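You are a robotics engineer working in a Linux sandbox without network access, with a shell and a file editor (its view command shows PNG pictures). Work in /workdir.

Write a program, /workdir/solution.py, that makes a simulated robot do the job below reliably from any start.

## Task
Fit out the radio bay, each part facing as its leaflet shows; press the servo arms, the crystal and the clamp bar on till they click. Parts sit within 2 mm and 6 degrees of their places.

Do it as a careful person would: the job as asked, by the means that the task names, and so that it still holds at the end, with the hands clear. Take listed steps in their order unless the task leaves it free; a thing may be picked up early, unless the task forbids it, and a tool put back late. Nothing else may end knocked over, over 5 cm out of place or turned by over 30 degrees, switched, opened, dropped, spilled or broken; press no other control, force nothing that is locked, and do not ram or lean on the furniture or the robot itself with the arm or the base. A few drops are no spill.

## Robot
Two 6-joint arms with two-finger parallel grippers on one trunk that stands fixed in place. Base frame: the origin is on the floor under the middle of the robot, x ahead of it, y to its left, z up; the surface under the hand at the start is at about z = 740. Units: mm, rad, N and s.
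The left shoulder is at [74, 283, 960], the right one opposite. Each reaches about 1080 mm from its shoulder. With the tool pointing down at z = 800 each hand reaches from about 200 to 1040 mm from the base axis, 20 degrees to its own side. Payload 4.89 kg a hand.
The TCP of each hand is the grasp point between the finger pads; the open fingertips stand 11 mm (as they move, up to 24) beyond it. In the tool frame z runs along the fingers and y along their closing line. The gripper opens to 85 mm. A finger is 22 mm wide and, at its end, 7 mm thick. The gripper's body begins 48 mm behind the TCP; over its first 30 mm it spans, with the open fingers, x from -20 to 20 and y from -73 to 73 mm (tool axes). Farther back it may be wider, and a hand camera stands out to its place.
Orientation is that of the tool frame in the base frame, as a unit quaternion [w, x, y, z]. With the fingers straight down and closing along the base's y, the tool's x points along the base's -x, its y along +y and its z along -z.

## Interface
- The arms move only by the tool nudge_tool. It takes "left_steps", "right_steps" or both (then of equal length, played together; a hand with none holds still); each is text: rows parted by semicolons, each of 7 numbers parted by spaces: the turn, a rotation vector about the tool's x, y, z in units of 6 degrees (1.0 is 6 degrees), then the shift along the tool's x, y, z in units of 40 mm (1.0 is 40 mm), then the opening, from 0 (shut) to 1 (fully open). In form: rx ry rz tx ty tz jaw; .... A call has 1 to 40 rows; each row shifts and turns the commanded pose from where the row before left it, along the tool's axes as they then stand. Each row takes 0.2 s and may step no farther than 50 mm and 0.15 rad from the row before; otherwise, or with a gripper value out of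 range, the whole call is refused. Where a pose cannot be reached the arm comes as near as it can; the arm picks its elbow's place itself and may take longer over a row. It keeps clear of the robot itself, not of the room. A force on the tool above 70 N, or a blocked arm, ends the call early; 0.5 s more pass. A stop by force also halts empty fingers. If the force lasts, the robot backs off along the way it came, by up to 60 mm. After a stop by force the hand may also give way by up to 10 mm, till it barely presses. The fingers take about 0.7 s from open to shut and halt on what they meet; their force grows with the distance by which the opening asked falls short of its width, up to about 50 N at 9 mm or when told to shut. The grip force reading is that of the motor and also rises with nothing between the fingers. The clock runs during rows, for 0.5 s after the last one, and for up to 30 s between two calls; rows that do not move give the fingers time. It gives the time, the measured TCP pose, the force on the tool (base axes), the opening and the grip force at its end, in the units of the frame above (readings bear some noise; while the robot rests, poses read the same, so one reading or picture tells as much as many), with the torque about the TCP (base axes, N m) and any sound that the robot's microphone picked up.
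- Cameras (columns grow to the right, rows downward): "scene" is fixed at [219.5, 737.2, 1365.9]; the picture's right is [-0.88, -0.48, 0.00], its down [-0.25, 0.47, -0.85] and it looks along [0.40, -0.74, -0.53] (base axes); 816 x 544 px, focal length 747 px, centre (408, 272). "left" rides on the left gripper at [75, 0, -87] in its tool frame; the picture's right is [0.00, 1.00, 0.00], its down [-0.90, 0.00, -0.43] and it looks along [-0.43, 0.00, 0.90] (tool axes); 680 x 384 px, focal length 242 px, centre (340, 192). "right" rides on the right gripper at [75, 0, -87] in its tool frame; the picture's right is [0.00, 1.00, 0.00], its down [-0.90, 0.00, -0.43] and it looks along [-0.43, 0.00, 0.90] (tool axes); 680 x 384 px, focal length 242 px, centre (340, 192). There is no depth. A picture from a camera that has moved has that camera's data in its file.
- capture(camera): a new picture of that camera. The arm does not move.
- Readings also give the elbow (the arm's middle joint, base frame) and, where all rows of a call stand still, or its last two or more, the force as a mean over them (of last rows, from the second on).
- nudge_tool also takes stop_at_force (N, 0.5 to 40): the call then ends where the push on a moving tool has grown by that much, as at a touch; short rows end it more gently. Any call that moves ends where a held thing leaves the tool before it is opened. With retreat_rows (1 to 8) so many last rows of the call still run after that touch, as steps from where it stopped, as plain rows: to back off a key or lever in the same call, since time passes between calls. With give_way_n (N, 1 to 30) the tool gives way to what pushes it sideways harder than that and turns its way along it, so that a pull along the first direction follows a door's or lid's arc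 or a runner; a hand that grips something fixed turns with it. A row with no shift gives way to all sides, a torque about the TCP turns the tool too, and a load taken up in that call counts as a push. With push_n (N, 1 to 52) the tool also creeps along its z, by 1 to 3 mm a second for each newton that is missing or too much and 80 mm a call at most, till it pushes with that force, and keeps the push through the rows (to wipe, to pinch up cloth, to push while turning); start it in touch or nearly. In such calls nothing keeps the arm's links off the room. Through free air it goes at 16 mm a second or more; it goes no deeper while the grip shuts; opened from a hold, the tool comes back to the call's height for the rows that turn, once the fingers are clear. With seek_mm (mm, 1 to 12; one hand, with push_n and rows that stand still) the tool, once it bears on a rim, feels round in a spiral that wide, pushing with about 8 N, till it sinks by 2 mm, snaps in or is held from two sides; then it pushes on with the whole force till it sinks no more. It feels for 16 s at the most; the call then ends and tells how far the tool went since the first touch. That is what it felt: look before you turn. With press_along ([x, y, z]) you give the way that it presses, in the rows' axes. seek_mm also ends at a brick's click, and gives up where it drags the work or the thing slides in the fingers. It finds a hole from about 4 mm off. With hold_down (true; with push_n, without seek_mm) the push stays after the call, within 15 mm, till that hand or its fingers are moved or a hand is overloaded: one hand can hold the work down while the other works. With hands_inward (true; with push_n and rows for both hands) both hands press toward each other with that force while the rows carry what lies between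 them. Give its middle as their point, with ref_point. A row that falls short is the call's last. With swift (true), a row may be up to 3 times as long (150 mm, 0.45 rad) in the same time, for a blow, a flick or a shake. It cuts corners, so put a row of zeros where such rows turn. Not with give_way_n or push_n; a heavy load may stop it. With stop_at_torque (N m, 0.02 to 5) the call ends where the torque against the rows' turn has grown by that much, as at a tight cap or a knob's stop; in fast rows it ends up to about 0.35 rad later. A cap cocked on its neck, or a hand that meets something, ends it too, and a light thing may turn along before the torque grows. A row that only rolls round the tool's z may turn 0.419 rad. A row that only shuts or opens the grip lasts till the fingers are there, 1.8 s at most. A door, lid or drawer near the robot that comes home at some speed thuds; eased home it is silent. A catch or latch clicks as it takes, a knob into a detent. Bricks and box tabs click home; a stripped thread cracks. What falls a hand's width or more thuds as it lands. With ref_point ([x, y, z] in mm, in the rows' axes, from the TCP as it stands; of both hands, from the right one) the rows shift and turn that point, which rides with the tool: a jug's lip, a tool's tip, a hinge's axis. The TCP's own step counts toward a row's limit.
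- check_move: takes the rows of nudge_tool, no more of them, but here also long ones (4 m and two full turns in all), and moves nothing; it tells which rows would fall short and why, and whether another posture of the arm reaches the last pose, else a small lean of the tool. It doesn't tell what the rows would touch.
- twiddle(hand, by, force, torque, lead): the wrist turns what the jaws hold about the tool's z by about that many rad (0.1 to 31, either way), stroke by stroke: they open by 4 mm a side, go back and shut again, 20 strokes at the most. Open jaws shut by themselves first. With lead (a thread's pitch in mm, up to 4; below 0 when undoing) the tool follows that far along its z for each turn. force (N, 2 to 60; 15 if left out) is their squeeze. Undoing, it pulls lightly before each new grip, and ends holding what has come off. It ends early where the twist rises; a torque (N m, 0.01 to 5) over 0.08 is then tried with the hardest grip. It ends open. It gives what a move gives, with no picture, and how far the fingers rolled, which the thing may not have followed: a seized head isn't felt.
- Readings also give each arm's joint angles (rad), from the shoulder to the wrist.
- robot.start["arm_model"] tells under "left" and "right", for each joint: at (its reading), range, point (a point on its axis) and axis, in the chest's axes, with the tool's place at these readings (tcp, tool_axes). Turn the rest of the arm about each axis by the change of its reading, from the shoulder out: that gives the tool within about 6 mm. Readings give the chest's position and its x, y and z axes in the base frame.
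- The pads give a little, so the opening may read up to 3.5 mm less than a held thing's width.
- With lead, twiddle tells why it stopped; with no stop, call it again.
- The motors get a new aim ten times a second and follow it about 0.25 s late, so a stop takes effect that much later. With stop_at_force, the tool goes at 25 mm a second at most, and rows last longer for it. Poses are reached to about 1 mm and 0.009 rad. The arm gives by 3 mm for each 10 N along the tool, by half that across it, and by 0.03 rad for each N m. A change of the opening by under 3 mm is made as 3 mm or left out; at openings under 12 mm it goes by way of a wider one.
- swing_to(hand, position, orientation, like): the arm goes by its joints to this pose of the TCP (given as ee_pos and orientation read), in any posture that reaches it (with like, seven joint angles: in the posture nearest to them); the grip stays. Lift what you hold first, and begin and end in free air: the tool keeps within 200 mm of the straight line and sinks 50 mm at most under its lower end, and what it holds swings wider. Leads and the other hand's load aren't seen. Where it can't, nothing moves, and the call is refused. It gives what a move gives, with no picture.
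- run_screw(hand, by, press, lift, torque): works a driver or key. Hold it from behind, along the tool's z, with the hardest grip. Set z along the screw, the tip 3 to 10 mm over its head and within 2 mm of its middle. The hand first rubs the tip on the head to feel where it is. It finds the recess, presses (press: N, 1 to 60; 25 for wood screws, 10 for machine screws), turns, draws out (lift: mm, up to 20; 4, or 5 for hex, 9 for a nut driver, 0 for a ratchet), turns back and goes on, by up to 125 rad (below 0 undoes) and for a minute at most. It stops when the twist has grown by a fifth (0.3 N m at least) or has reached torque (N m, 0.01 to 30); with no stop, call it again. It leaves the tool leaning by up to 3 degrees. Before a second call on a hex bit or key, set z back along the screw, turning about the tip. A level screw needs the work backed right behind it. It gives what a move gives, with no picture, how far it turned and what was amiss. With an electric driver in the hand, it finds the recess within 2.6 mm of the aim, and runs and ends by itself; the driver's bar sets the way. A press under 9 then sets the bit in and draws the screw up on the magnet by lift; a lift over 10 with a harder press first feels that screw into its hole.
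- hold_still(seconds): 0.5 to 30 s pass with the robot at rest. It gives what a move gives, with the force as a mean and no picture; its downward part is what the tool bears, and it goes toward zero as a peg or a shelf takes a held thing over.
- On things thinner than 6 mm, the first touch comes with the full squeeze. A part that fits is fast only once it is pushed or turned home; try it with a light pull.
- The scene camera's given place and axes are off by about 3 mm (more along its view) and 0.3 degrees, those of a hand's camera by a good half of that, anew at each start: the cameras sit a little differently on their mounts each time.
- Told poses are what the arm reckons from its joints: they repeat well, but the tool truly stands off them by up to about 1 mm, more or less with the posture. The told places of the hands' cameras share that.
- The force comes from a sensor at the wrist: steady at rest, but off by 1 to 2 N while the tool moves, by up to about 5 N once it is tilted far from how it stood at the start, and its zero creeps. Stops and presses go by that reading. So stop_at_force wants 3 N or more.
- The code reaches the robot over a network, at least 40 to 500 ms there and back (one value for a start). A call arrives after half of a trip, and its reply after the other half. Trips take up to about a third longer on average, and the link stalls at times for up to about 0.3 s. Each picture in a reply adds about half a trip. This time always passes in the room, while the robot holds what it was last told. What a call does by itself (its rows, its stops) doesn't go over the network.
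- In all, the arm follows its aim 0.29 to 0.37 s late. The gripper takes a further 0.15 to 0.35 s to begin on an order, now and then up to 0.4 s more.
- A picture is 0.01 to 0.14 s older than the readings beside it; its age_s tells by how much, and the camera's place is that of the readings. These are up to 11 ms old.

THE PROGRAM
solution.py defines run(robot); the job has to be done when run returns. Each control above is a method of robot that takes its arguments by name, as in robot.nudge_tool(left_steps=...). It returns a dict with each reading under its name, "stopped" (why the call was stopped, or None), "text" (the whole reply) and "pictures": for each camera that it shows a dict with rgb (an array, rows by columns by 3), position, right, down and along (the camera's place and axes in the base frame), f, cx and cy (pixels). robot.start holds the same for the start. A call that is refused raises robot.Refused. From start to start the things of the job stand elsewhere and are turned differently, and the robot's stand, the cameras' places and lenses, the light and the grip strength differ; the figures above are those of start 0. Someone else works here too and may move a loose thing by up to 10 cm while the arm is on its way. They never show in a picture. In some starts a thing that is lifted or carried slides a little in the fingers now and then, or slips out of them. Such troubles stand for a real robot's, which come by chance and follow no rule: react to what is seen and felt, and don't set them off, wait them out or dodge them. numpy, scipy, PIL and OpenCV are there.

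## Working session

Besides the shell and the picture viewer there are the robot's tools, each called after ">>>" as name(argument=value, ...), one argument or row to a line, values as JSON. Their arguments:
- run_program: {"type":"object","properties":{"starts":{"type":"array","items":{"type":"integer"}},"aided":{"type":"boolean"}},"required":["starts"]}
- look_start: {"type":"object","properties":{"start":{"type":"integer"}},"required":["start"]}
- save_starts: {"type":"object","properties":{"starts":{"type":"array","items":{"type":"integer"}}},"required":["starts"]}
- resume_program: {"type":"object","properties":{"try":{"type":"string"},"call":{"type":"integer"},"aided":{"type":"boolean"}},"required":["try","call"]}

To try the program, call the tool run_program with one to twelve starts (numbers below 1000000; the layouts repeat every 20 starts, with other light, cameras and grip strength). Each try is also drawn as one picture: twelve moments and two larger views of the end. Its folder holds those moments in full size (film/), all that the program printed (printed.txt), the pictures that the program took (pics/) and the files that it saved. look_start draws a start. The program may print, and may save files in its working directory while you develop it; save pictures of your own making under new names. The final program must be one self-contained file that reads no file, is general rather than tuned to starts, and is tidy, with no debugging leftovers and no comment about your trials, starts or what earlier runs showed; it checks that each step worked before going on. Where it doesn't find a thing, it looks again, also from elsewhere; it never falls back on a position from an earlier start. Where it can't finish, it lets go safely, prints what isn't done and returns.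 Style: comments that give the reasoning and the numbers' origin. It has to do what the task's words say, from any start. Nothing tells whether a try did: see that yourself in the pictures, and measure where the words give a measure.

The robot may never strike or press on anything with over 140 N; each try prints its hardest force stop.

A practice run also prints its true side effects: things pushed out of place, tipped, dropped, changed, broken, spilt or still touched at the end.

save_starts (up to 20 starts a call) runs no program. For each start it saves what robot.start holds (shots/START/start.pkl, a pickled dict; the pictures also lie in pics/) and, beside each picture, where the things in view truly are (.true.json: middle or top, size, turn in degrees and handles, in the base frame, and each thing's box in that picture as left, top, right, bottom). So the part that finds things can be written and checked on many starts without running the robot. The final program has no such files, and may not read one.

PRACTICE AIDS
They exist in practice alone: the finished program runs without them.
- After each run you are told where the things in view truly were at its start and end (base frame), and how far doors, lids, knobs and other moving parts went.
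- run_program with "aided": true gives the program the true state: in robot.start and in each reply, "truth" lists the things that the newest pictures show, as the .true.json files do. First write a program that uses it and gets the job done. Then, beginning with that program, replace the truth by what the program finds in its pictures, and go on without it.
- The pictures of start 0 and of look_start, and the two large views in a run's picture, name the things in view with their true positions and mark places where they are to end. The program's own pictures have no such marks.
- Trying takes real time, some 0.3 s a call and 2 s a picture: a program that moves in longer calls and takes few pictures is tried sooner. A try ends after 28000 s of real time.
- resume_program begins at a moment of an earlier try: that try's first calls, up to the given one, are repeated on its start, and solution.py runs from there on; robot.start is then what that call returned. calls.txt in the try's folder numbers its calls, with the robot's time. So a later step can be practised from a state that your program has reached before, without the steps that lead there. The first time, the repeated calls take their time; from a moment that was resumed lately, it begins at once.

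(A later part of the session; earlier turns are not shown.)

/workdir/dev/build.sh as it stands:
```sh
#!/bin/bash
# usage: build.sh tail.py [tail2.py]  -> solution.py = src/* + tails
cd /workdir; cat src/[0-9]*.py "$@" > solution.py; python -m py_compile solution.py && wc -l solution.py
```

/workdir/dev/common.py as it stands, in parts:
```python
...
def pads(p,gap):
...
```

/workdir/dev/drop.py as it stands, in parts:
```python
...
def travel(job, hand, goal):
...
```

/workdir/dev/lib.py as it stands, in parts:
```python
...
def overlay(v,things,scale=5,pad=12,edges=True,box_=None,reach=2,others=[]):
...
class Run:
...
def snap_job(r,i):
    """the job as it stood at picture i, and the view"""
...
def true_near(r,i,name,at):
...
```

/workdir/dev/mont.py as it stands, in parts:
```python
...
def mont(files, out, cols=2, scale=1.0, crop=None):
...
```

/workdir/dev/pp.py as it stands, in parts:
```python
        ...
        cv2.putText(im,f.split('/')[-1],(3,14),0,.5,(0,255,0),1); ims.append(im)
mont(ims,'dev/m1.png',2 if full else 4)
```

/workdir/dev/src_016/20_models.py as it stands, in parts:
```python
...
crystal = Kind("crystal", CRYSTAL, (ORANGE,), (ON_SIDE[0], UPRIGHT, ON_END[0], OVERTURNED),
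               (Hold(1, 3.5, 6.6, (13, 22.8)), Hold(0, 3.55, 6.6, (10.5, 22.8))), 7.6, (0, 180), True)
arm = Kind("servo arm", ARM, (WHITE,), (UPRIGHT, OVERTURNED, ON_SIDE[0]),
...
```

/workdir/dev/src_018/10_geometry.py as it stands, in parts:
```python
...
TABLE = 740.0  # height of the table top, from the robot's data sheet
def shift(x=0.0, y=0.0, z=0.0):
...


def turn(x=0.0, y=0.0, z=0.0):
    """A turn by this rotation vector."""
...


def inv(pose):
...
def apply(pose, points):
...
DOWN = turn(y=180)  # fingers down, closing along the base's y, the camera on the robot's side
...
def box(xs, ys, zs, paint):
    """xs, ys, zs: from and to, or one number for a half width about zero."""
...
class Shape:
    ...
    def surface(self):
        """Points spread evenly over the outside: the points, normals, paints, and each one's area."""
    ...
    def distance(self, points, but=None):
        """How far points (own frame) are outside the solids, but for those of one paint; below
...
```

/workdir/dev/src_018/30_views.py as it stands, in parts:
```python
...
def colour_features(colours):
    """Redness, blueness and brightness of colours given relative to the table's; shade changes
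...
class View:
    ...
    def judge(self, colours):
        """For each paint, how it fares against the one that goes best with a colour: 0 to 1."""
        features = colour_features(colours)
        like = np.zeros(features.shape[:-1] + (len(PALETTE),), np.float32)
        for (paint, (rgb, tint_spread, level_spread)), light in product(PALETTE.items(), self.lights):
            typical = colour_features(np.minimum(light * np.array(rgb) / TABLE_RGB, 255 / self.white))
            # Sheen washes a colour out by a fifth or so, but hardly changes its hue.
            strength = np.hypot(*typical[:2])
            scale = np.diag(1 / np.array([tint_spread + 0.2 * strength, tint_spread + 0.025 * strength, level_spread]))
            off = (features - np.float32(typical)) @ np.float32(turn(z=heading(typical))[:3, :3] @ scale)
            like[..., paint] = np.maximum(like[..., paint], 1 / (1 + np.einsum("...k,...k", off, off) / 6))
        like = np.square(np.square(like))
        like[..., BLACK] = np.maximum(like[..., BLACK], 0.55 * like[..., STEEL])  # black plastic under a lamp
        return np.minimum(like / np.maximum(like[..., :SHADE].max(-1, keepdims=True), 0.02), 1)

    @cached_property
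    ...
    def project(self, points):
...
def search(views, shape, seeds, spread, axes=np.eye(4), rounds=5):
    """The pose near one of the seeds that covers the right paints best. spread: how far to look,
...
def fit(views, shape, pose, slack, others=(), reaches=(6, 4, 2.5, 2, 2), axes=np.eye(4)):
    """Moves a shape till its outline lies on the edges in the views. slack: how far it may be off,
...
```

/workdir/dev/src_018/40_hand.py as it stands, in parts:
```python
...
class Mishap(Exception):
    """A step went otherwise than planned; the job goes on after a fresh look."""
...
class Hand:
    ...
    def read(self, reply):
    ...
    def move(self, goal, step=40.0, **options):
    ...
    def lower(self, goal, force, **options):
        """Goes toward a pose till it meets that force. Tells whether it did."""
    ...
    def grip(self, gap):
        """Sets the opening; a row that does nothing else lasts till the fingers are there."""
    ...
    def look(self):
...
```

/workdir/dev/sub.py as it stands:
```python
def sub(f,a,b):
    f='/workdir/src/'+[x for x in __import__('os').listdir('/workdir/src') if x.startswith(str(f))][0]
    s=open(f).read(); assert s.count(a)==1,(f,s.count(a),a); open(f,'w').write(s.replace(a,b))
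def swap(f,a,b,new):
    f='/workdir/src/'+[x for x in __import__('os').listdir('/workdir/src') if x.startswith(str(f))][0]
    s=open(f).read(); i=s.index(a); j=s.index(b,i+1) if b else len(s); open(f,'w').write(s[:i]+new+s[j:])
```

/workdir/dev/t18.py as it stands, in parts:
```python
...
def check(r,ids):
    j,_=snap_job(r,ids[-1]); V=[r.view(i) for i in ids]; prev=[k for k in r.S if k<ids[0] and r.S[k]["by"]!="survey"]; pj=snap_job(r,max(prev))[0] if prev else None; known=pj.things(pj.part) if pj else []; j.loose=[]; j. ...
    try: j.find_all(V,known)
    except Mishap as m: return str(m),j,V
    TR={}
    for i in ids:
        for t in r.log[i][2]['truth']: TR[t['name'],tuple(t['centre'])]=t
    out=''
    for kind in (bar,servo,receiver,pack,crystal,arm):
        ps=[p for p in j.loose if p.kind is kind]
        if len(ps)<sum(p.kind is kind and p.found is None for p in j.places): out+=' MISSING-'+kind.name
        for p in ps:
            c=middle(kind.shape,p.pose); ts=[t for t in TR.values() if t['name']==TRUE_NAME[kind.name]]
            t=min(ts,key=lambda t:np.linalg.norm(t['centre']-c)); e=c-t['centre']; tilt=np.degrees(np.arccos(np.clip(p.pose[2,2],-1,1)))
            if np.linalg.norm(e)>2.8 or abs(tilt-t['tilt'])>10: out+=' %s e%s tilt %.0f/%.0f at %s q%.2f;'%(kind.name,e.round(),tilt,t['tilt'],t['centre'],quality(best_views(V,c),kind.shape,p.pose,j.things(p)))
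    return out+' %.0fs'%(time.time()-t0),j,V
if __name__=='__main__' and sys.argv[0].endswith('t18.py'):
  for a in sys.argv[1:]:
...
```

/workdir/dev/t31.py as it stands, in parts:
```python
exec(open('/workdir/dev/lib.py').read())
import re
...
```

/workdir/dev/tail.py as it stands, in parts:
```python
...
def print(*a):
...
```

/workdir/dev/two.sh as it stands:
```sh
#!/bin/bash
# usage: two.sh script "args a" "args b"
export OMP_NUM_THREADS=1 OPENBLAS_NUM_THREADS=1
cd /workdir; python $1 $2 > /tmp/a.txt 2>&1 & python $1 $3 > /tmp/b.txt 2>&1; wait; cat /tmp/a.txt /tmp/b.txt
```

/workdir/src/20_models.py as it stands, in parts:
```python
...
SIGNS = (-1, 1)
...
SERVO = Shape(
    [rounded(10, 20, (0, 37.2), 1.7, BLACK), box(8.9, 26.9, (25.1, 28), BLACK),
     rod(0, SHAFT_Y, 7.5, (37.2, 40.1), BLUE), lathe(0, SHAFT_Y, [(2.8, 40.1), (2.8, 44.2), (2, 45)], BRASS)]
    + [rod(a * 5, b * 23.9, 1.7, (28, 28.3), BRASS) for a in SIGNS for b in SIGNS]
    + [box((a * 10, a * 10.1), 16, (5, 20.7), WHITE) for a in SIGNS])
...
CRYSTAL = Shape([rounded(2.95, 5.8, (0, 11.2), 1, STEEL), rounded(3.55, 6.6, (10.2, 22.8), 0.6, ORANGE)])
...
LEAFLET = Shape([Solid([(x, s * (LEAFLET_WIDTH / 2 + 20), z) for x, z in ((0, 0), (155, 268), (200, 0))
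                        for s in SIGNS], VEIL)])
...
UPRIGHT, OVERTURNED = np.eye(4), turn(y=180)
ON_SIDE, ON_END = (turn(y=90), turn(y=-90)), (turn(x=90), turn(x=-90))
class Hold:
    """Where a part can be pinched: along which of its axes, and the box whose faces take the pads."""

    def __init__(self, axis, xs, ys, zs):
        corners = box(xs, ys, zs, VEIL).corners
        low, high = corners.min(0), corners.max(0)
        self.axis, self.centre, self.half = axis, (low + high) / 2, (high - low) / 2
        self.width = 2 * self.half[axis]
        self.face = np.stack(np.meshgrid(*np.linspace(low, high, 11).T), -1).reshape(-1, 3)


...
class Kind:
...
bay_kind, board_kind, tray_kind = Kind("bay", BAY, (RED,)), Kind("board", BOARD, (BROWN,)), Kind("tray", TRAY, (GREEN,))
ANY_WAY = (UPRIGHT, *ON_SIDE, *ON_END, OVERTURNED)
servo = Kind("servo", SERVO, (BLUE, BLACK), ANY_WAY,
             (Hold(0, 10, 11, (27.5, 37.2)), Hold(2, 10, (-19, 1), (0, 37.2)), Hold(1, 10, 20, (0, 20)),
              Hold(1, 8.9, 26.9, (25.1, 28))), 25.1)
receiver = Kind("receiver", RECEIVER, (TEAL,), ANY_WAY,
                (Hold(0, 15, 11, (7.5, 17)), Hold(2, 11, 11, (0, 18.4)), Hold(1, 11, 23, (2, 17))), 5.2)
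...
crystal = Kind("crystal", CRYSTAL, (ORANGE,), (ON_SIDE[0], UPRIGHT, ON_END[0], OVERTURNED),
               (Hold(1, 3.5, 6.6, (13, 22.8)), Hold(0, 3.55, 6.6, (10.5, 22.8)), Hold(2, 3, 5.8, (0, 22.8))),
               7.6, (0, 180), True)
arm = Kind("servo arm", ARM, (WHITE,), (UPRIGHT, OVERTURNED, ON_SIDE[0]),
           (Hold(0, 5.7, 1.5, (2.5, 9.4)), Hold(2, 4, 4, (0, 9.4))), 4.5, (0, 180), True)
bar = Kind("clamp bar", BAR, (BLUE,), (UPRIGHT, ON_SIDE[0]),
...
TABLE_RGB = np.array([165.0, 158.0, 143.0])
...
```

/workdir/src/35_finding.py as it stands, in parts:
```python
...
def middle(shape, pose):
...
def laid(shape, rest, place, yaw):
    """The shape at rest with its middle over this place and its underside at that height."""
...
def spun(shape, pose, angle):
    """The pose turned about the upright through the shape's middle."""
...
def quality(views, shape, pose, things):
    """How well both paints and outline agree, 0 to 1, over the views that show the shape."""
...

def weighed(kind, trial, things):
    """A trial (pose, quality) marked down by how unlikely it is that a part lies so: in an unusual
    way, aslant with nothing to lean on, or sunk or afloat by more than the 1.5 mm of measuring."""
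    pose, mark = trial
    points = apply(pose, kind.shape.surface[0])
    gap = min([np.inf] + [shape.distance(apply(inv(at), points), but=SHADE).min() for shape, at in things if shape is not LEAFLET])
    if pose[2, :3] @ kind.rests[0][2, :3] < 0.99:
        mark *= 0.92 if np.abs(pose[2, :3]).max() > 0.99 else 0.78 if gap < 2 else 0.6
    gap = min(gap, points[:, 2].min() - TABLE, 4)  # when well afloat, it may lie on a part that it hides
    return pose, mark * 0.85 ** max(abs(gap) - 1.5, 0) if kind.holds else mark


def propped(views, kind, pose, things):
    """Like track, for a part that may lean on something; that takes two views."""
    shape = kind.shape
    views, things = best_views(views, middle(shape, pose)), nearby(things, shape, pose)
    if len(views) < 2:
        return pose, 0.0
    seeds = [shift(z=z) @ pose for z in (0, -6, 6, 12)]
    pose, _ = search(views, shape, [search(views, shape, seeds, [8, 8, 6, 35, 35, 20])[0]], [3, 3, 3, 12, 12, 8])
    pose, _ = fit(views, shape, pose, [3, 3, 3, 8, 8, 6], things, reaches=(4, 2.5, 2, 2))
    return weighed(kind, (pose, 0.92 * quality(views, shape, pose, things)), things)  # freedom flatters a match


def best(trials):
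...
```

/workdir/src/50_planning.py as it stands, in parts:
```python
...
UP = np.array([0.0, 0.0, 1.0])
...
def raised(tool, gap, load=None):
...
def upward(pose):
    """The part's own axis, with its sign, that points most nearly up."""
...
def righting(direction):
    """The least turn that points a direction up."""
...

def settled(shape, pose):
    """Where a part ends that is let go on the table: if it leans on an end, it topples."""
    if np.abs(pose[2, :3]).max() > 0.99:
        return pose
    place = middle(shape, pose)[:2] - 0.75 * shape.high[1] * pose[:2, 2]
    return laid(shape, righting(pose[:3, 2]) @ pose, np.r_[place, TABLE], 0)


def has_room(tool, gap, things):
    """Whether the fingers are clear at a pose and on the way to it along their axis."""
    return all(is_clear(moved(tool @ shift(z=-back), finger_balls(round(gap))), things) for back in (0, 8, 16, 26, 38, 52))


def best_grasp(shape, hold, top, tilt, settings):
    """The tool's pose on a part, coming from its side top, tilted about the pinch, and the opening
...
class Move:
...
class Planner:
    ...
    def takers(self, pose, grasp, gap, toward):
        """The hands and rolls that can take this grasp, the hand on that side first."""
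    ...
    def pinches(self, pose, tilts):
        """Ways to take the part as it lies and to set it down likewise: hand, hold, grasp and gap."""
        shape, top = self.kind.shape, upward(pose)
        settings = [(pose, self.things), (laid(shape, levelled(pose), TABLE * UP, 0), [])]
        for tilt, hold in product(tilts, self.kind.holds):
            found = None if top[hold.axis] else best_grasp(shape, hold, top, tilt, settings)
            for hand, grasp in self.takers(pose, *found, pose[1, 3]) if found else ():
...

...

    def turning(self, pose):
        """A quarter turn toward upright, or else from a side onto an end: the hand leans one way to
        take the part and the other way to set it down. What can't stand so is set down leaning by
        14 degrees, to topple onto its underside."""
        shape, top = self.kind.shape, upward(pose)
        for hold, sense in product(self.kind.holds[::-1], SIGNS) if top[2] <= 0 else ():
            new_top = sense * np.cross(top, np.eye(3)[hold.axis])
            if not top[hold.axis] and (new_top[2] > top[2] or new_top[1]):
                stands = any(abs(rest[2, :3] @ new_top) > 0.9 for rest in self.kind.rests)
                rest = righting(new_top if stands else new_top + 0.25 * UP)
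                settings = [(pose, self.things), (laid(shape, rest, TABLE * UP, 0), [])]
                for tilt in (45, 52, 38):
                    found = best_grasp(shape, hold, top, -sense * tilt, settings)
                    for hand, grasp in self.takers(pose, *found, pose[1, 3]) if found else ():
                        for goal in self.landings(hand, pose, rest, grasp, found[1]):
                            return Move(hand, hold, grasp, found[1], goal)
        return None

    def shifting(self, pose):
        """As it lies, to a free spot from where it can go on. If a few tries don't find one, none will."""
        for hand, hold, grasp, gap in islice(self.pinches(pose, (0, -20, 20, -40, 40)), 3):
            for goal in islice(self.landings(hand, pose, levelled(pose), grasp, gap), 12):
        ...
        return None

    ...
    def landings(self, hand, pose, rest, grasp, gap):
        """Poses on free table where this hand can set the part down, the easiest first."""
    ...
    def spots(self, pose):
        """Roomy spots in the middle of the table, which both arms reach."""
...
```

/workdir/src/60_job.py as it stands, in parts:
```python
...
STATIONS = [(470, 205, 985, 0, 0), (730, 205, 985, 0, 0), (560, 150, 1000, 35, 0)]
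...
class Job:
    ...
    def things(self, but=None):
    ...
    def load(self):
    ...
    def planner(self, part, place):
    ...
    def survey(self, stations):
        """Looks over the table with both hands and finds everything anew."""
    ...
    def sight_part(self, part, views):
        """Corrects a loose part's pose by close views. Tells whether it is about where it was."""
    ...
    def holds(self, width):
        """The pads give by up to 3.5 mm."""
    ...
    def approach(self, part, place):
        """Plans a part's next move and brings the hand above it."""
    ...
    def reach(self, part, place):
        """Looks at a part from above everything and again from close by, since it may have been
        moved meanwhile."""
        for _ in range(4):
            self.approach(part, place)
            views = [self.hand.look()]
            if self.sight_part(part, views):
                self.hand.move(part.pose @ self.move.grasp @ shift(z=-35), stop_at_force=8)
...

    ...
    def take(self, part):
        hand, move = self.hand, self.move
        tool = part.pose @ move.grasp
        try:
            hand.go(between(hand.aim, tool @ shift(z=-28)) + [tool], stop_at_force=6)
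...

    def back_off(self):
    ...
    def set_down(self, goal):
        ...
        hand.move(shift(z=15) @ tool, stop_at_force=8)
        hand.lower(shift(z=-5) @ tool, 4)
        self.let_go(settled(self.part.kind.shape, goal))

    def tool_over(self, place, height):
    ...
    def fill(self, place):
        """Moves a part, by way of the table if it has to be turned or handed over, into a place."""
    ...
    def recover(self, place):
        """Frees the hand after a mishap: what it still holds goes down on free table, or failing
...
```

```bash
cd /workdir && cp -r src dev/src_023 && cat > /tmp/e.py <<'E'
exec(open('/workdir/dev/sub.py').read())
sub(20,'''    """Where a part can be pinched: along which of its axes, and the box whose faces take the pads."""

    def __init__(self, axis, xs, ys, zs):
        corners = box(xs, ys, zs, VEIL).corners
        low, high = corners.min(0), corners.max(0)
        self.axis, self.centre, self.half = axis, (low + high) / 2, (high - low) / 2
''','''    """Where a part can be pinched: along which of its axes, and the box whose faces take the pads.
    A flush hold lies so near the table that the fingertips have to come straight down onto that."""

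    def __init__(self, axis, xs, ys, zs, flush=False):
        corners = box(xs, ys, zs, VEIL).corners
        low, high = corners.min(0), corners.max(0)
        self.axis, self.flush, self.centre, self.half = axis, flush, (low + high) / 2, (high - low) / 2
''')
sub(20,'''ANY_WAY = (UPRIGHT, *ON_SIDE, *ON_END, OVERTURNED)
servo = Kind("servo", SERVO, (BLUE, BLACK), ANY_WAY,
''','''# On an end or on its head, a servo leans by 16 degrees, since its flange and its shaft stand out.
servo = Kind("servo", SERVO, (BLUE, BLACK), (UPRIGHT, *ON_SIDE, turn(x=74), turn(x=-74), turn(x=-164)),
''')
sub(20,'(TEAL,), ANY_WAY,','(TEAL,), (UPRIGHT, *ON_SIDE, *ON_END, OVERTURNED),')
sub(20,'''(Hold(1, 3.5, 6.6, (13, 22.8)), Hold(0, 3.55, 6.6, (10.5, 22.8)), Hold(2, 3, 5.8, (0, 22.8))),
               7.6,''','''(Hold(1, 3.5, 6.6, (13, 22.8)), Hold(0, 3.55, 6.6, (10.5, 22.8))), 7.6,''')
sub(20,'''Hold(2, 4, 4, (0, 9.4))), 4.5, (0, 180), True)''','''Hold(2, 4, 4, (0, 9.4)), Hold(1, 5.7, 18.8, (5.5, 9.2), flush=True)),
           4.5, (0, 180), True)''')
swap(35,'def weighed','def propped','''def weighed(kind, trial, things):
    """A trial (pose, quality) marked down by how unlikely it is that a part lies so: in an unusual
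    way, or sunk or short of support on some side by more than the 1.5 mm of measuring."""
    pose, mark = trial
    if not kind.holds:
        return trial
    rises = [pose[2, :3] @ rest[2, :3] for rest in kind.rests]
    mark *= 1.0 if rises[0] > 0.99 else 0.92 if max(*rises, *np.abs(pose[2, :3])) > 0.99 else 0.85
    points = apply(pose, kind.shape.surface[0])
    gaps = np.min([points[:, 2] - TABLE] + [shape.distance(apply(inv(at), points), but=SHADE)
                                            for shape, at in things if shape is not LEAFLET], axis=0)
    sides = [(points - middle(kind.shape, pose)) @ turn(z=yaw)[:3, 0] > -1 for yaw in range(0, 360, 45)]
    afloat = min(max(gaps[side].min() for side in sides), 4)  # when more, it may lie on a part that it hides
    return pose, mark * 0.85 ** max(afloat - 1.5, -gaps.min() - 1.5, 0)


''')
swap(50,'    def turning','    def shifting','''    def turning(self, pose):
        """A quarter turn toward upright, or failing that from a side onto an end: the hand leans one
        way to take the part and the other way to set it down. It can lean by 62 degrees, so from a
        flush hold the part falls the last 28 by itself. What can't stand on its end is set down 14
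        degrees past it, to topple onto its underside."""
        shape, top = self.kind.shape, upward(pose)
        turns = [(hold, sense, sense * np.cross(top, np.eye(3)[hold.axis]))
                 for hold, sense in product(self.kind.holds[::-1], SIGNS) if top[2] <= 0 and not top[hold.axis]]
        for hold, sense, new_top in sorted(turns, key=lambda turn: -turn[2][2]):
            if new_top[2] > 0 or not hold.flush and (new_top[2] > top[2] or new_top[1]):
                stands = any(abs(rest[2, :3] @ new_top) > 0.9 for rest in self.kind.rests)
                rest = righting(new_top + (0.53 * top if hold.flush else 0 if stands else 0.25 * UP))
                settings = [(pose, self.things), (laid(shape, rest, TABLE * UP, 0), [])]
                for tilt in (0,) if hold.flush else (45, 52, 38):
                    found = best_grasp(shape, hold, top, -sense * tilt, settings)
                    for hand, grasp in self.takers(pose, *found, pose[1, 3]) if found else ():
                        for goal in self.landings(hand, pose, rest, grasp, found[1]):
                            return Move(hand, hold, grasp, found[1], goal)
        return None

''')
sub(50,"found = None if top[hold.axis] else best_grasp(shape, hold, top, tilt, settings)","found = None if top[hold.axis] or hold.flush else best_grasp(shape, hold, top, tilt, settings)")
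swap(50,'def settled','def has_room','''def settled(shape, pose):
    """Where a part ends that is let go on the table: if it leans, it falls onto its underside."""
    if np.abs(pose[2, :3]).max() > 0.99:
        return pose
    foot = min(apply(pose, shape.corners), key=lambda corner: corner[2])
    pose = shift(*foot) @ righting(pose[:3, 2]) @ shift(*-foot) @ pose
    return shift(z=TABLE - pose[2, 3]) @ pose


''')
sub(60,'''        hand.lower(shift(z=-5) @ tool, 4)
        self.let_go''','''        hand.lower(shift(z=-5) @ tool, 4)
        hand.grip(hand.gap + 3.5)  # barely open, the pads keep a part from rolling over as it settles
        self.let_go''')
sub(60,'''        tool = part.pose @ move.grasp
        try:''','''        tool = part.pose @ move.grasp @ shift(z=1.0 if move.hold.flush else 0.0)
        try:''')
sub(60,'''        moved meanwhile."""
        for _ in range(4):
            self.approach(part, place)
            views = [self.hand.look()]
''','''        moved meanwhile. Earlier views go on counting as long as it stays at the same spot."""
        views, spot = [], middle(part.kind.shape, part.pose)
        for _ in range(5):
            if np.linalg.norm(middle(part.kind.shape, part.pose) - spot) > 12:
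                views, spot = views[-1:], middle(part.kind.shape, part.pose)
            self.approach(part, place)
            views = views[-2:] + [self.hand.look()]
''')
E
python /tmp/e.py && cat > dev/t32.py <<'E'
# replays reach's sightings with accumulated views: run, kind, picture ids
exec(open('/workdir/dev/lib.py').read())
def note(*a):
    if a[0] in('sight',): print('     ',np.round(a[2],2))
def replay(tag,name,ids):
    r=Run(tag); j,v=snap_job(r,ids[0]); kind=globals()[name]
    t=true_near(r,ids[0],kind.name,apply(v.tool,[0,0,140]))
    part=min([p for p in j.loose if p.kind is kind],key=lambda p:np.linalg.norm(middle(kind.shape,p.pose)-t['centre'])); V=[]
    for i in ids:
        V=V[-3:]+[snap_job(r,i)[1]]; t0=time.time()
        try: ok=j.sight_part(part,V)
        except Mishap as m: ok=str(m)
        print(tag,i,ok,'e',middle(kind.shape,part.pose)-t['centre'],'up',part.pose[2,:3],'tilt %.0f/%.0f'%(np.degrees(np.arccos(np.clip(part.pose[2,2],-1,1))),t['tilt']),'%.0fs'%(time.time()-t0),flush=True)
if __name__=='__main__':
  for a in sys.argv[1:]:
    tag,name,ids=a.split(':'); replay(tag,name,[int(x) for x in ids.split(',')])
E
timeout 560 dev/two.sh dev/t32.py "start269:crystal:320,322,324,327 start269:crystal:367,370,372,374 start269:crystal:414,416,418,420,422" "start241:servo:247,250,253 start241:servo:296,299,302 023_start238:servo:278,280,282,284 023_start238:servo:374,376,378"
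```

```text
      [0.27 0.34 0.55 0.  ]
start269 320 False e [-5.69 -2.54 -4.45] up [-1. -0.  0.] tilt 90/70 4s
      [0.46 0.29 0.35 0.24]
start269 322 the crystal isn't where it was e [-5.55 -2.55 -4.45] up [-1. -0.  0.] tilt 90/70 9s
      [0.35 0.31 0.42 0.29]
start269 324 False e [ 0.46 -0.05 -1.17] up [-0.97  0.05  0.25] tilt 75/70 10s
      [0.54 0.24 0.45 0.43]
start269 327 True e [ 0.56 -0.09 -1.17] up [-0.97  0.05  0.25] tilt 75/70 14s
      [0.38 0.34 0.5  0.  ]
start269 367 False e [-3.2   8.79 -1.4 ] up [0. 1. 0.] tilt 90/70 4s
      [0.36 0.33 0.47 0.47]
start269 370 False e [-0.1   6.89 -1.19] up [0.91 0.31 0.27] tilt 74/70 7s
      [0.57 0.28 0.47 0.45]
start269 372 True e [ 0.07  7.19 -1.19] up [0.91 0.31 0.27] tilt 74/70 11s
      [0.53 0.27 0.51 0.43]
start269 374 True e [-0.1   7.29 -1.19] up [0.91 0.31 0.27] tilt 74/70 13s
      [0.36 0.33 0.52 0.  ]
start269 414 False e [-2.9   8.53 -1.4 ] up [ 0.  1. -0.] tilt 90/70 4s
      [0.49 0.33 0.5  0.46]
start269 416 False e [ 0.46  0.07 -2.33] up [-0.9   0.18  0.4 ] tilt 66/70 8s
      [0.57 0.46 0.46 0.48]
start269 418 True e [ 0.48 -0.07 -2.33] up [-0.9   0.18  0.4 ] tilt 66/70 12s
      [0.54 0.47 0.46 0.47]
start269 420 True e [ 0.49 -0.14 -2.33] up [-0.9   0.18  0.4 ] tilt 66/70 15s
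      [0.51 0.49 0.46 0.46]
start269 422 True e [ 0.21 -0.31 -2.33] up [-0.9   0.18  0.4 ] tilt 66/70 13s
      [0.34 0.51 0.53 0.  ]
start241 247 False e [-0.33 -0.87  0.14] up [0.   0.96 0.28] tilt 74/74 3s
      [0.69 0.34 0.63 0.57]
start241 250 True e [-0.16 -0.03  0.14] up [0.   0.96 0.28] tilt 74/74 7s
      [0.74 0.31 0.68 0.63]
start241 253 True e [-0.4   0.1   0.14] up [0.   0.96 0.28] tilt 74/74 10s
      [0.29 0.22 0.75 0.  ]
start241 296 False e [-0.72  0.05  0.14] up [0.   0.96 0.28] tilt 74/74 2s
      [0.8 0.3]
start241 299 True e [-0.31  0.07  0.14] up [0.   0.96 0.28] tilt 74/74 1s
      [0.81 0.31]
start241 302 True e [-0.47 -0.56  0.14] up [0.   0.96 0.28] tilt 74/74 1s
      [0.43 0.41 0.66 0.  ]
023_start238 278 False e [0.08 0.3  0.14] up [-0.   -0.96  0.28] tilt 74/74 3s
      [0.77 0.53]
023_start238 280 True e [0.18 0.46 0.14] up [-0.   -0.96  0.28] tilt 74/74 1s
      [0.76 0.58 0.7  0.67]
023_start238 282 True e [0.25 0.5  0.14] up [-0.   -0.96  0.28] tilt 74/74 11s
      [0.78 0.45]
023_start238 284 True e [0.27 0.52 0.14] up [-0.   -0.96  0.28] tilt 74/74 1s
      [0.28 0.21 0.73 0.  ]
023_start238 374 False e [0.72 0.68 0.14] up [ 0.   -0.96  0.28] tilt 74/74 3s
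      [0.76 0.37]
023_start238 376 True e [0.7  0.62 0.14] up [ 0.   -0.96  0.28] tilt 74/74 0s
      [0.78 0.39]
023_start238 378 True e [0.7  0.57 0.14] up [ 0.   -0.96  0.28] tilt 74/74 1s
```

```bash
cd /workdir && export OMP_NUM_THREADS=1 OPENBLAS_NUM_THREADS=1 && cat > dev/t33.py <<'E'
exec(open('/workdir/dev/t32.py').read().replace("if __name__=='__main__'","if 0"))
r=Run('start269'); ids=[320,322,324,327,367,370,372,374,414,416,420,422]
V=[snap_job(r,i)[1] for i in ids]; j,_=snap_job(r,320); part=[p for p in j.loose if p.kind is crystal][0]; things=j.things(part)
p=laid(CRYSTAL,righting([-.9,.18,.36]),np.array([586,209,740.]),0)
p=best([search(V,CRYSTAL,[spun(CRYSTAL,p,a)],[2,2,2,8,8,30]) for a in range(0,360,60)])[0]
p,_=fit(V,CRYSTAL,p,[3,3,3,8,8,8],things,(3,2,2,2)); print(middle(CRYSTAL,p),p[2,:3],weighed(crystal,(p,1),things)[1])
ims=[]
N='PALE BLACK BLUE BRASS YELLOW ORANGE TEAL RED WOOD BROWN GREEN WHITE STEEL SHADE DIM'.split()
for i,v in zip(ids,V):
    px=v.project(apply(p,[0,0,4])); c=v.colours[int(px[1]+.5),int(px[0]+.5)]; o=v.judge(c[None])[0]
    print(i,c*TABLE_RGB,colour_features(c),'steel %.2f'%o[STEEL],N[o[:SHADE].argmax()],'q %.2f'%quality([v],CRYSTAL,p,things))
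    ims.append(cv2.resize(overlay(v,[(CRYSTAL,p)],8,box_=np.r_[px-20,px+20].round(),others=things),(320,320)))
mont(ims,'dev/m1.png',4); pickle.dump(p,open('/tmp/p269.pkl','wb'))
E
timeout 500 python dev/t33.py
```

```text
[586.07 208.82 746.19] [-0.89  0.25  0.38] 0.8453301464751131
320 [72.53 48.37 44.23] [ 0.3   0.01 -0.79] steel 0.00 RED q 0.60
322 [86.05 73.67 66.69] [ 0.09  0.   -0.54] steel 0.38 BLACK q 0.33
324 [95.16 81.4  76.71] [ 0.1   0.03 -0.44] steel 0.60 BLACK q 0.65
327 [67.19 43.41 39.69] [ 0.32  0.01 -0.87] steel 0.00 RED q 0.51
367 [82.85 69.2  65.57] [ 0.11  0.04 -0.57] steel 0.22 BLACK q 0.69
370 [67.34 37.84 33.45] [ 0.43 -0.01 -0.93] steel 0.00 RED q 0.50
372 [76.78 49.79 47.33] [ 0.32  0.03 -0.75] steel 0.00 RED q 0.50
374 [106.61 103.01  95.98] [-0.01  0.03 -0.28] steel 1.00 STEEL q 0.53
414 [91.92 74.23 69.98] [ 0.14  0.03 -0.5 ] steel 0.17 BLACK q 0.60
416 [98.33 89.62 85.07] [ 0.04  0.04 -0.38] steel 1.00 STEEL q 0.72
420 [69.48 43.4  41.83] [ 0.34  0.04 -0.85] steel 0.00 RED q 0.51
422 [75.6 49.5 46.9] [ 0.31  0.03 -0.76] steel 0.00 RED q 0.49
```

View /workdir/dev/m1.png

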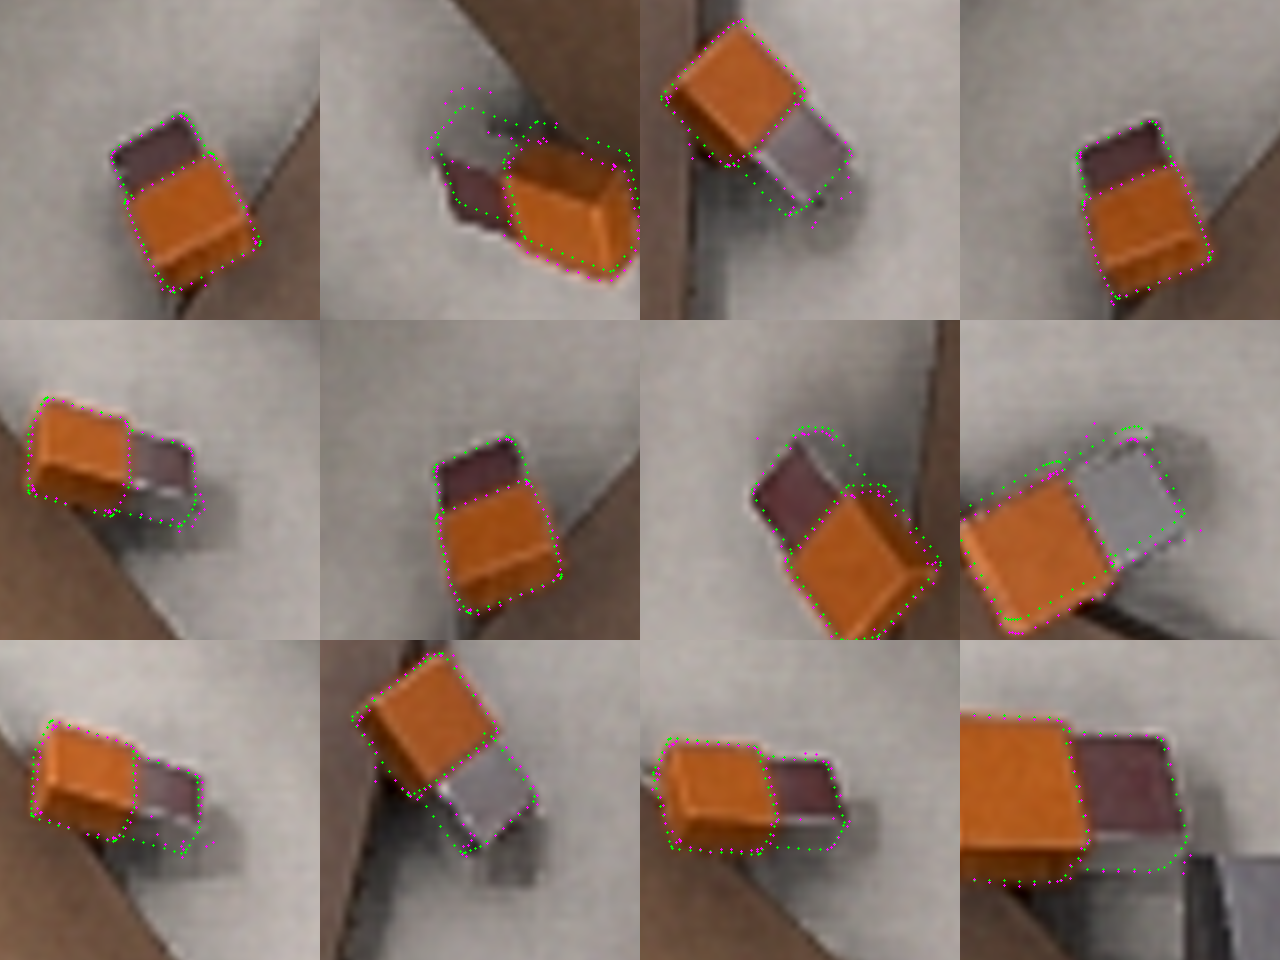

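```bash
cd /workdir && cat > /tmp/e.py <<'E'
exec(open('/workdir/dev/sub.py').read())
sub(30,'''  # black plastic under a lamp
''','''  # black plastic under a lamp
        like[..., STEEL] = np.maximum(like[..., STEEL], 0.9 * like[..., RED])  # a can that mirrors the bay
''')
E
python /tmp/e.py; timeout 560 dev/two.sh dev/t32.py "start269:crystal:320,322,324,327 start269:crystal:367,370,372,374 start269:crystal:414,416,418,420,422" "start269:crystal:420,422 start269:crystal:322,324 start269:crystal:372,374  start269:crystal:327,416 start252:crystal:265,267 start269:crystal:466,468"; export OMP_NUM_THREADS=1 OPENBLAS_NUM_THREADS=1; ls runs | grep "09$\|29$\|49$\|69$"
```

```text
      [0.43 0.29 0.58 0.  ]
start269 320 False e [-5.71 -2.5  -4.45] up [-1. -0. -0.] tilt 90/70 3s
      [0.46 0.29 0.66 0.19]
start269 322 False e [0.23 0.51 0.36] up [-0.89  0.29  0.35] tilt 70/70 6s
      [0.74 0.23 0.63 0.63]
start269 324 True e [0.31 0.31 0.36] up [-0.89  0.29  0.35] tilt 70/70 8s
      [0.76 0.23 0.58 0.57]
start269 327 True e [-0.03  0.48  0.36] up [-0.89  0.29  0.35] tilt 70/70 12s
      [0.42 0.34 0.48 0.  ]
start269 367 False e [ 0.29 -0.64 -1.4 ] up [0. 1. 0.] tilt 90/70 3s
      [0.47 0.27 0.65 0.27]
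start269 370 False e [ 0.07 -0.17 -1.76] up [-0.9   0.27  0.35] tilt 70/70 7s
      [0.75 0.35 0.63 0.63]
start269 372 True e [ 0.17  0.25 -1.76] up [-0.9   0.27  0.35] tilt 70/70 10s
      [0.67 0.33 0.63 0.62]
start269 374 True e [ 0.07  0.22 -1.76] up [-0.9   0.27  0.35] tilt 70/70 12s
      [0.41 0.34 0.5  0.  ]
start269 414 False e [-2.99  8.5  -1.4 ] up [0. 1. 0.] tilt 90/70 3s
      [0.5  0.37 0.54 0.46]
start269 416 False e [ 0.41 -0.02 -1.77] up [-0.87  0.26  0.41] tilt 66/70 6s
      [0.63 0.42 0.47 0.53]
start269 418 True e [ 0.42 -0.22 -1.77] up [-0.87  0.26  0.41] tilt 66/70 9s
      [0.64 0.43 0.46 0.56]
start269 420 True e [ 0.41 -0.3  -1.77] up [-0.87  0.26  0.41] tilt 66/70 12s
      [0.66 0.44 0.48 0.58]
start269 422 True e [ 0.15 -0.4  -1.77] up [-0.87  0.26  0.41] tilt 66/70 14s
      [0.38 0.26 0.53 0.  ]
start269 420 False e [-5.93  0.26  3.4 ] up [0. 0. 1.] tilt 0/70 3s
      [0.48 0.45 0.54 0.31]
start269 422 False e [ 1.17  0.68 -1.4 ] up [0. 1. 0.] tilt 90/70 6s
      [0.31 0.44 0.54 0.  ]
start269 322 False e [ 3.11  1.89 -4.45] up [-1. -0.  0.] tilt 90/70 3s
      [0.53 0.3  0.58 0.51]
start269 324 False e [ 1.91 -0.21 -1.4 ] up [0. 1. 0.] tilt 90/70 3s
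      [0.37 0.26 0.64 0.  ]
start269 372 False e [ 1.73  1.54 -1.4 ] up [ 0.  1. -0.] tilt 90/70 3s
      [0.49 0.16 0.61 0.59]
start269 374 False e [-0.11 -0.36  2.22] up [-0.77  0.54  0.35] tilt 69/70 6s
      [0.35 0.15 0.58 0.  ]
start269 327 False e [-4.11 -2.34 -1.4 ] up [ 0.  1. -0.] tilt 90/70 3s
      [0.46 0.39 0.46 0.62]
start269 416 False e [ 0.14 -0.18 -1.78] up [-0.88  0.33  0.35] tilt 70/70 7s
      [0.8  0.44]
start252 265 True e [0.94 0.18 0.2 ] up [-1.  0.  0.] tilt 90/90 0s
      [0.85 0.44]
start252 267 True e [ 0.47 -0.02  0.2 ] up [-1.  0.  0.] tilt 90/90 0s
      [0.83 0.37]
start269 466 True e [ 2.78 -0.66 -0.4 ] up [0. 1. 0.] tilt 90/90 0s
      [0.84 0.15]
start269 468 True e [ 2.83 -0.81 -0.4 ] up [0. 1. 0.] tilt 90/90 0s
009_start109
012_start209
018_start229
022_start249
023_start269
```

```bash
cd /workdir && timeout 570 dev/two.sh dev/t18.py "start269:0,3,4,5" "012_start209:0 014_start212:0 start252:0 start232:0"
```

```text
start269 0 13 6  31s
start269 3 176 6  clamp bar e[ 2. -0.  1.] tilt 0/169 at [479.0, 210.0, 751.0] q0.64; crystal e[ 2.  0. -1.] tilt 90/70 at [586.0, 209.0, 748.0] q0.45; 6s
start269 4 364 18  clamp bar e[2. 0. 1.] tilt 0/169 at [479.0, 210.0, 751.0] q0.53; crystal e[ 2. -0. -1.] tilt 90/70 at [586.0, 209.0, 748.0] q0.52; 7s
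start269 5 411 18  clamp bar e[2. 0. 1.] tilt 0/169 at [479.0, 210.0, 751.0] q0.55; 18s
012_start209 0 13 6  34s
014_start212 0 13 6  22s
start252 0 13 6  18s
start232 0 13 6  27s
```

```bash
cd /workdir && cat > dev/armtest.py <<'E'


# ---- development only: drops an arm again and again
def work(job):
    job.survey(STATIONS)
    dice = np.random.default_rng(int(abs(job.hands[0].robot.start["left_ee_pos"][0]) * 10))
    place = job.places[3]
    _things = job.things
    job.things = lambda but=None: [t for t in _things(but)]
    seat = job.bay @ job.places[0].seat @ place.seat
    job.seat = lambda p: seat if p is place else Job.seat(job, p)
    job.places = [place] + job.places[4:] + job.places[:3]
    def choose(place):
        return min((p for p in job.loose if p.kind is arm), key=lambda p: p.pose[2, 3] + (0 if p.pose[2, 2] > 0.9 else -20))
    job.choose = choose
    def insert(place):
        hand = job.hand; spot = next(job.planner(job.part, place).spots(job.part.pose))
        tool = shift(*spot + [0, 0, 62]) @ DOWN @ turn(x=dice.choice([-50, 50]))
        job.travel(hand, raised(tool, hand.gap, job.load())); hand.move(tool); hand.grip(hand.gap + 10); note("DROP", hand.pose[:3, 3])
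        job.part = None; job.back_off()
        raise Mishap("dropped on purpose")
    job.insert = insert
    for cycle in range(7):
        job.target, job.failed = None, []
        try: job.fill(place)
        except Mishap as mishap:
            (note if "purpose" in str(mishap) else print)("Trouble: %s." % mishap)
            job.recover(place)
        if cycle < 6:
            job.survey(STATIONS); note("survey", [(p.pose[:3, 3].round().tolist(), upward(p.pose).tolist()) for p in job.loose if p.kind is arm])
Job.work = work
E
dev/build.sh dev/tail.py dev/armtest.py
```

```text
1825 solution.py
```

>>> run_program(
  starts=[253,254,255,256],
  aided=true,
)

```text
start 253: the program ran to its end; ended at 631 s after 269 calls; force stops 0; side effects: none; picture: runs/024_start253/film.png
truly, at the start (base frame, mm): radio bay middle [691.0, -54.0, 781.0], turned -95.0 degrees; standard servo middle [832.0, 221.0, 762.0], turned 69.0 degrees; standard servo middle [545.0, 187.0, 762.0], turned 126.0 degrees; standard servo middle [648.0, 240.0, 762.0], turned 175.0 degrees; radio receiver middle [650.0, -257.0, 750.0], turned 135.0 degrees; receiver pack middle [444.0, -295.0, 754.0], turned 4.0 degrees; servo arm middle [541.0, 16.0, 765.0], turned -92.0 degrees; servo arm middle [540.0, -19.0, 765.0], turned -92.0 degrees; servo arm middle [539.0, -54.0, 765.0], turned -92.0 degrees; receiver crystal middle [545.0, -289.0, 743.0], turned -177.0 degrees; clamp bar middle [536.0, -149.0, 762.0], turned -92.0 degrees; green scrap tray middle [600.0, -410.0, 757.0], turned -90.0 degrees; broken propeller middle [640.0, -633.0, 859.0], turned -90.0 degrees; drive plate middle [640.0, -640.0, 850.0], turned -90.0 degrees; leaflet middle [884.0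, -30.0, 873.0], turned -90.0 degrees; small parts board middle [538.0, -67.0, 752.0], turned -92.0 degrees
truly, at the end (base frame, mm): radio bay middle [691.0, -54.0, 781.0], turned -95.0 degrees; standard servo middle [832.0, 221.0, 762.0], turned 69.0 degrees; standard servo middle [545.0, 187.0, 762.0], turned 126.0 degrees; standard servo middle [648.0, 240.0, 762.0], turned 175.0 degrees; radio receiver middle [650.0, -257.0, 750.0], turned 135.0 degrees; receiver pack middle [444.0, -295.0, 754.0], turned 4.0 degrees; servo arm middle [541.0, 16.0, 765.0], turned -92.0 degrees; servo arm middle [540.0, -19.0, 765.0], turned -92.0 degrees; servo arm middle [375.0, 46.0, 745.0], turned 1.0 degrees; receiver crystal middle [545.0, -289.0, 743.0], turned -177.0 degrees; clamp bar middle [536.0, -149.0, 762.0], turned -92.0 degrees; spinner cone middle [640.0, -640.0, 894.0], turned -90.0 degrees; broken propeller middle [640.0, -633.0, 859.0], turned -90.0 degrees; drive plate middle [640.0, -640.0, 850.0], turned -90.0 degrees; green scrap tray middle [600.0, -410.0, 757.0], turned -90.0 degrees; folded blue t-shirt middle [570.0, 693.0, 771.0], turned -89.0 degrees
#268 Not done: servo arm, servo arm, servo arm, receiver, crystal, pack, clamp bar, servo, servo, servo

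start 254: the program ran to its end; ended at 535 s after 201 calls; force stops 0; side effects: none; picture: runs/024_start254/film.png
truly, at the start (base frame, mm): radio bay middle [692.0, 70.0, 781.0], turned -96.0 degrees; standard servo middle [757.0, 312.0, 762.0], turned -23.0 degrees; standard servo middle [617.0, 260.0, 762.0], turned -8.0 degrees; standard servo middle [657.0, 352.0, 762.0], turned -152.0 degrees; radio receiver middle [495.0, -54.0, 750.0], turned -118.0 degrees; receiver pack middle [660.0, -150.0, 754.0], turned 30.0 degrees; servo arm middle [512.0, 201.0, 765.0], turned -93.0 degrees; servo arm middle [510.0, 166.0, 765.0], turned -93.0 degrees; servo arm middle [509.0, 131.0, 765.0], turned -93.0 degrees; receiver crystal middle [583.0, -77.0, 743.0], turned 20.0 degrees; clamp bar middle [504.0, 36.0, 762.0], turned -93.0 degrees; green scrap tray middle [600.0, -310.0, 757.0], turned -90.0 degrees; small parts board middle [508.0, 118.0, 752.0], turned -93.0 degrees; leaflet middle [885.0, 56.0, 873.0], turned -91.0 degrees
truly, at the end (base frame, mm): radio bay middle [692.0, 70.0, 781.0], turned -96.0 degrees; standard servo middle [617.0, 260.0, 762.0], turned -8.0 degrees; standard servo middle [657.0, 352.0, 762.0], turned -152.0 degrees; radio receiver middle [495.0, -54.0, 750.0], turned -118.0 degrees; receiver pack middle [660.0, -150.0, 754.0], turned 30.0 degrees; servo arm middle [512.0, 201.0, 765.0], turned -93.0 degrees; servo arm middle [367.0, -23.0, 746.0], turned -94.0 degrees; servo arm middle [370.0, -168.0, 745.0], turned -86.0 degrees; receiver crystal middle [583.0, -77.0, 743.0], turned 20.0 degrees; clamp bar middle [504.0, 36.0, 762.0], turned -93.0 degrees; spinner cone middle [640.0, -540.0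, 894.0], turned -90.0 degrees; broken propeller middle [640.0, -533.0, 859.0], turned -90.0 degrees; drive plate middle [640.0, -540.0, 850.0], turned -90.0 degrees; motor test stand middle [640.0, -540.0, 818.0], turned -90.0 degrees; green scrap tray middle [600.0, -310.0, 757.0], turned -90.0 degrees; new propeller middle [600.0, -760.0, 770.0], turned 0.0 degrees
#22 Trouble: there is no clear way for the left hand.
#49 Trouble: there is no clear way for the right hand.
#168 Trouble: the fingers have missed the servo arm.
#199 Trouble: the servo arm isn't where it was.
#200 Not done: servo arm, servo arm, servo arm, receiver, crystal, pack, clamp bar, servo, servo, servo

start 255: the program ran to its end; ended at 664 s after 271 calls; force stops 0; side effects: none; picture: runs/024_start255/film.png
truly, at the start (base frame, mm): radio bay middle [657.0, 48.0, 781.0], turned -91.0 degrees; standard servo middle [574.0, 313.0, 762.0], turned -103.0 degrees; standard servo middle [692.0, 226.0, 762.0], turned 87.0 degrees; standard servo middle [419.0, 289.0, 762.0], turned -62.0 degrees; radio receiver middle [620.0, -222.0, 750.0], turned -53.0 degrees; receiver pack middle [380.0, 58.0, 754.0], turned 161.0 degrees; servo arm middle [509.0, 70.0, 765.0], turned -91.0 degrees; servo arm middle [508.0, 35.0, 765.0], turned -91.0 degrees; servo arm middle [507.0, 0.0, 765.0], turned -91.0 degrees; receiver crystal middle [720.0, -212.0, 743.0], turned -21.0 degrees; clamp bar middle [506.0, -95.0, 762.0], turned -91.0 degrees; green scrap tray middle [600.0, -360.0, 757.0], turned -90.0 degrees; spinner cone middle [640.0, -590.0, 894.0], turned -90.0 degrees; small parts board middle [507.0, -13.0, 752.0], turned -91.0 degrees; broken propeller middle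 [640.0, -583.0, 859.0], turned -90.0 degrees; drive plate middle [640.0, -590.0, 850.0], turned -90.0 degrees
truly, at the end (base frame, mm): radio bay middle [657.0, 48.0, 781.0], turned -91.0 degrees; standard servo middle [574.0, 313.0, 762.0], turned -103.0 degrees; standard servo middle [692.0, 226.0, 762.0], turned 87.0 degrees; standard servo middle [419.0, 289.0, 762.0], turned -62.0 degrees; radio receiver middle [620.0, -222.0, 750.0], turned -53.0 degrees; receiver pack middle [380.0, 58.0, 754.0], turned 161.0 degrees; servo arm middle [505.0, 328.0, 746.0], turned 52.0 degrees; servo arm middle [362.0, -285.0, 745.0], turned -82.0 degrees; servo arm middle [508.0, 0.0, 765.0], turned -91.0 degrees; receiver crystal middle [720.0, -212.0, 743.0], turned -21.0 degrees; clamp bar middle [506.0, -95.0, 762.0], turned -91.0 degrees; spinner cone middle [640.0, -590.0, 894.0], turned -90.0 degrees; broken propeller middle [640.0, -583.0, 859.0], turned -90.0 degrees; drive plate middle [640.0, -590.0, 850.0], turned -90.0 degrees; green scrap tray middle [600.0, -360.0, 757.0], turned -90.0 degrees; motor test stand middle [640.0, -590.0, 818.0], turned -90.0 degrees
#97 Trouble: the servo arm isn't where it was.
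#270 Not done: servo arm, servo arm, servo arm, receiver, crystal, pack, clamp bar, servo, servo, servo

start 256: the program ran to its end; ended at 653 s after 245 calls; force stops 0; side effects: none; picture: runs/024_start256/film.png
truly, at the start (base frame, mm): radio bay middle [659.0, -33.0, 781.0], turned 93.0 degrees; standard servo middle [583.0, 228.0, 762.0], turned -64.0 degrees; standard servo middle [654.0, 218.0, 762.0], turned 4.0 degrees; standard servo middle [516.0, 346.0, 762.0], turned -67.0 degrees; radio receiver middle [677.0, -220.0, 750.0], turned 160.0 degrees; receiver pack middle [376.0, -48.0, 754.0], turned -164.0 degrees; servo arm middle [484.0, 87.0, 765.0], turned -83.0 degrees; servo arm middle [489.0, 52.0, 765.0], turned -83.0 degrees; servo arm middle [493.0, 18.0, 765.0], turned -83.0 degrees; receiver crystal middle [630.0, 160.0, 743.0], turned -58.0 degrees; clamp bar middle [505.0, -77.0, 762.0], turned -83.0 degrees; spinner cone middle [640.0, -590.0, 894.0], turned -90.0 degrees; broken propeller middle [640.0, -583.0, 859.0], turned -90.0 degrees; drive plate middle [640.0, -590.0, 850.0], turned -90.0 degrees; green scrap tray middle [600.0, -360.0, 757.0], turned -90.0 degrees; motor test stand middle [640.0, -590.0, 818.0], turned -90.0 degrees
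truly, at the end (base frame, mm): radio bay middle [659.0, -33.0, 781.0], turned 93.0 degrees; standard servo middle [654.0, 218.0, 762.0], turned 4.0 degrees; standard servo middle [516.0, 346.0, 762.0], turned -67.0 degrees; radio receiver middle [677.0, -220.0, 750.0], turned 160.0 degrees; receiver pack middle [376.0, -48.0, 754.0], turned -164.0 degrees; servo arm middle [377.0, 265.0, 745.0], turned -127.0 degrees; servo arm middle [412.0, 288.0, 745.0], turned 73.0 degrees; servo arm middle [493.0, 18.0, 765.0], turned -83.0 degrees; receiver crystal middle [630.0, 160.0, 743.0], turned -58.0 degrees; clamp bar middle [505.0, -77.0, 762.0], turned -83.0 degrees; spinner cone middle [640.0, -590.0, 894.0], turned -90.0 degrees; broken propeller middle [640.0, -583.0, 859.0], turned -90.0 degrees; drive plate middle [640.0, -590.0, 850.0], turned -90.0 degrees; green scrap tray middle [600.0, -360.0, 757.0], turned -90.0 degrees; motor test stand middle [640.0, -590.0, 818.0], turned -90.0 degrees
#244 Not done: servo arm, servo arm, servo arm, receiver, crystal, pack, clamp bar, servo, servo, servo
```

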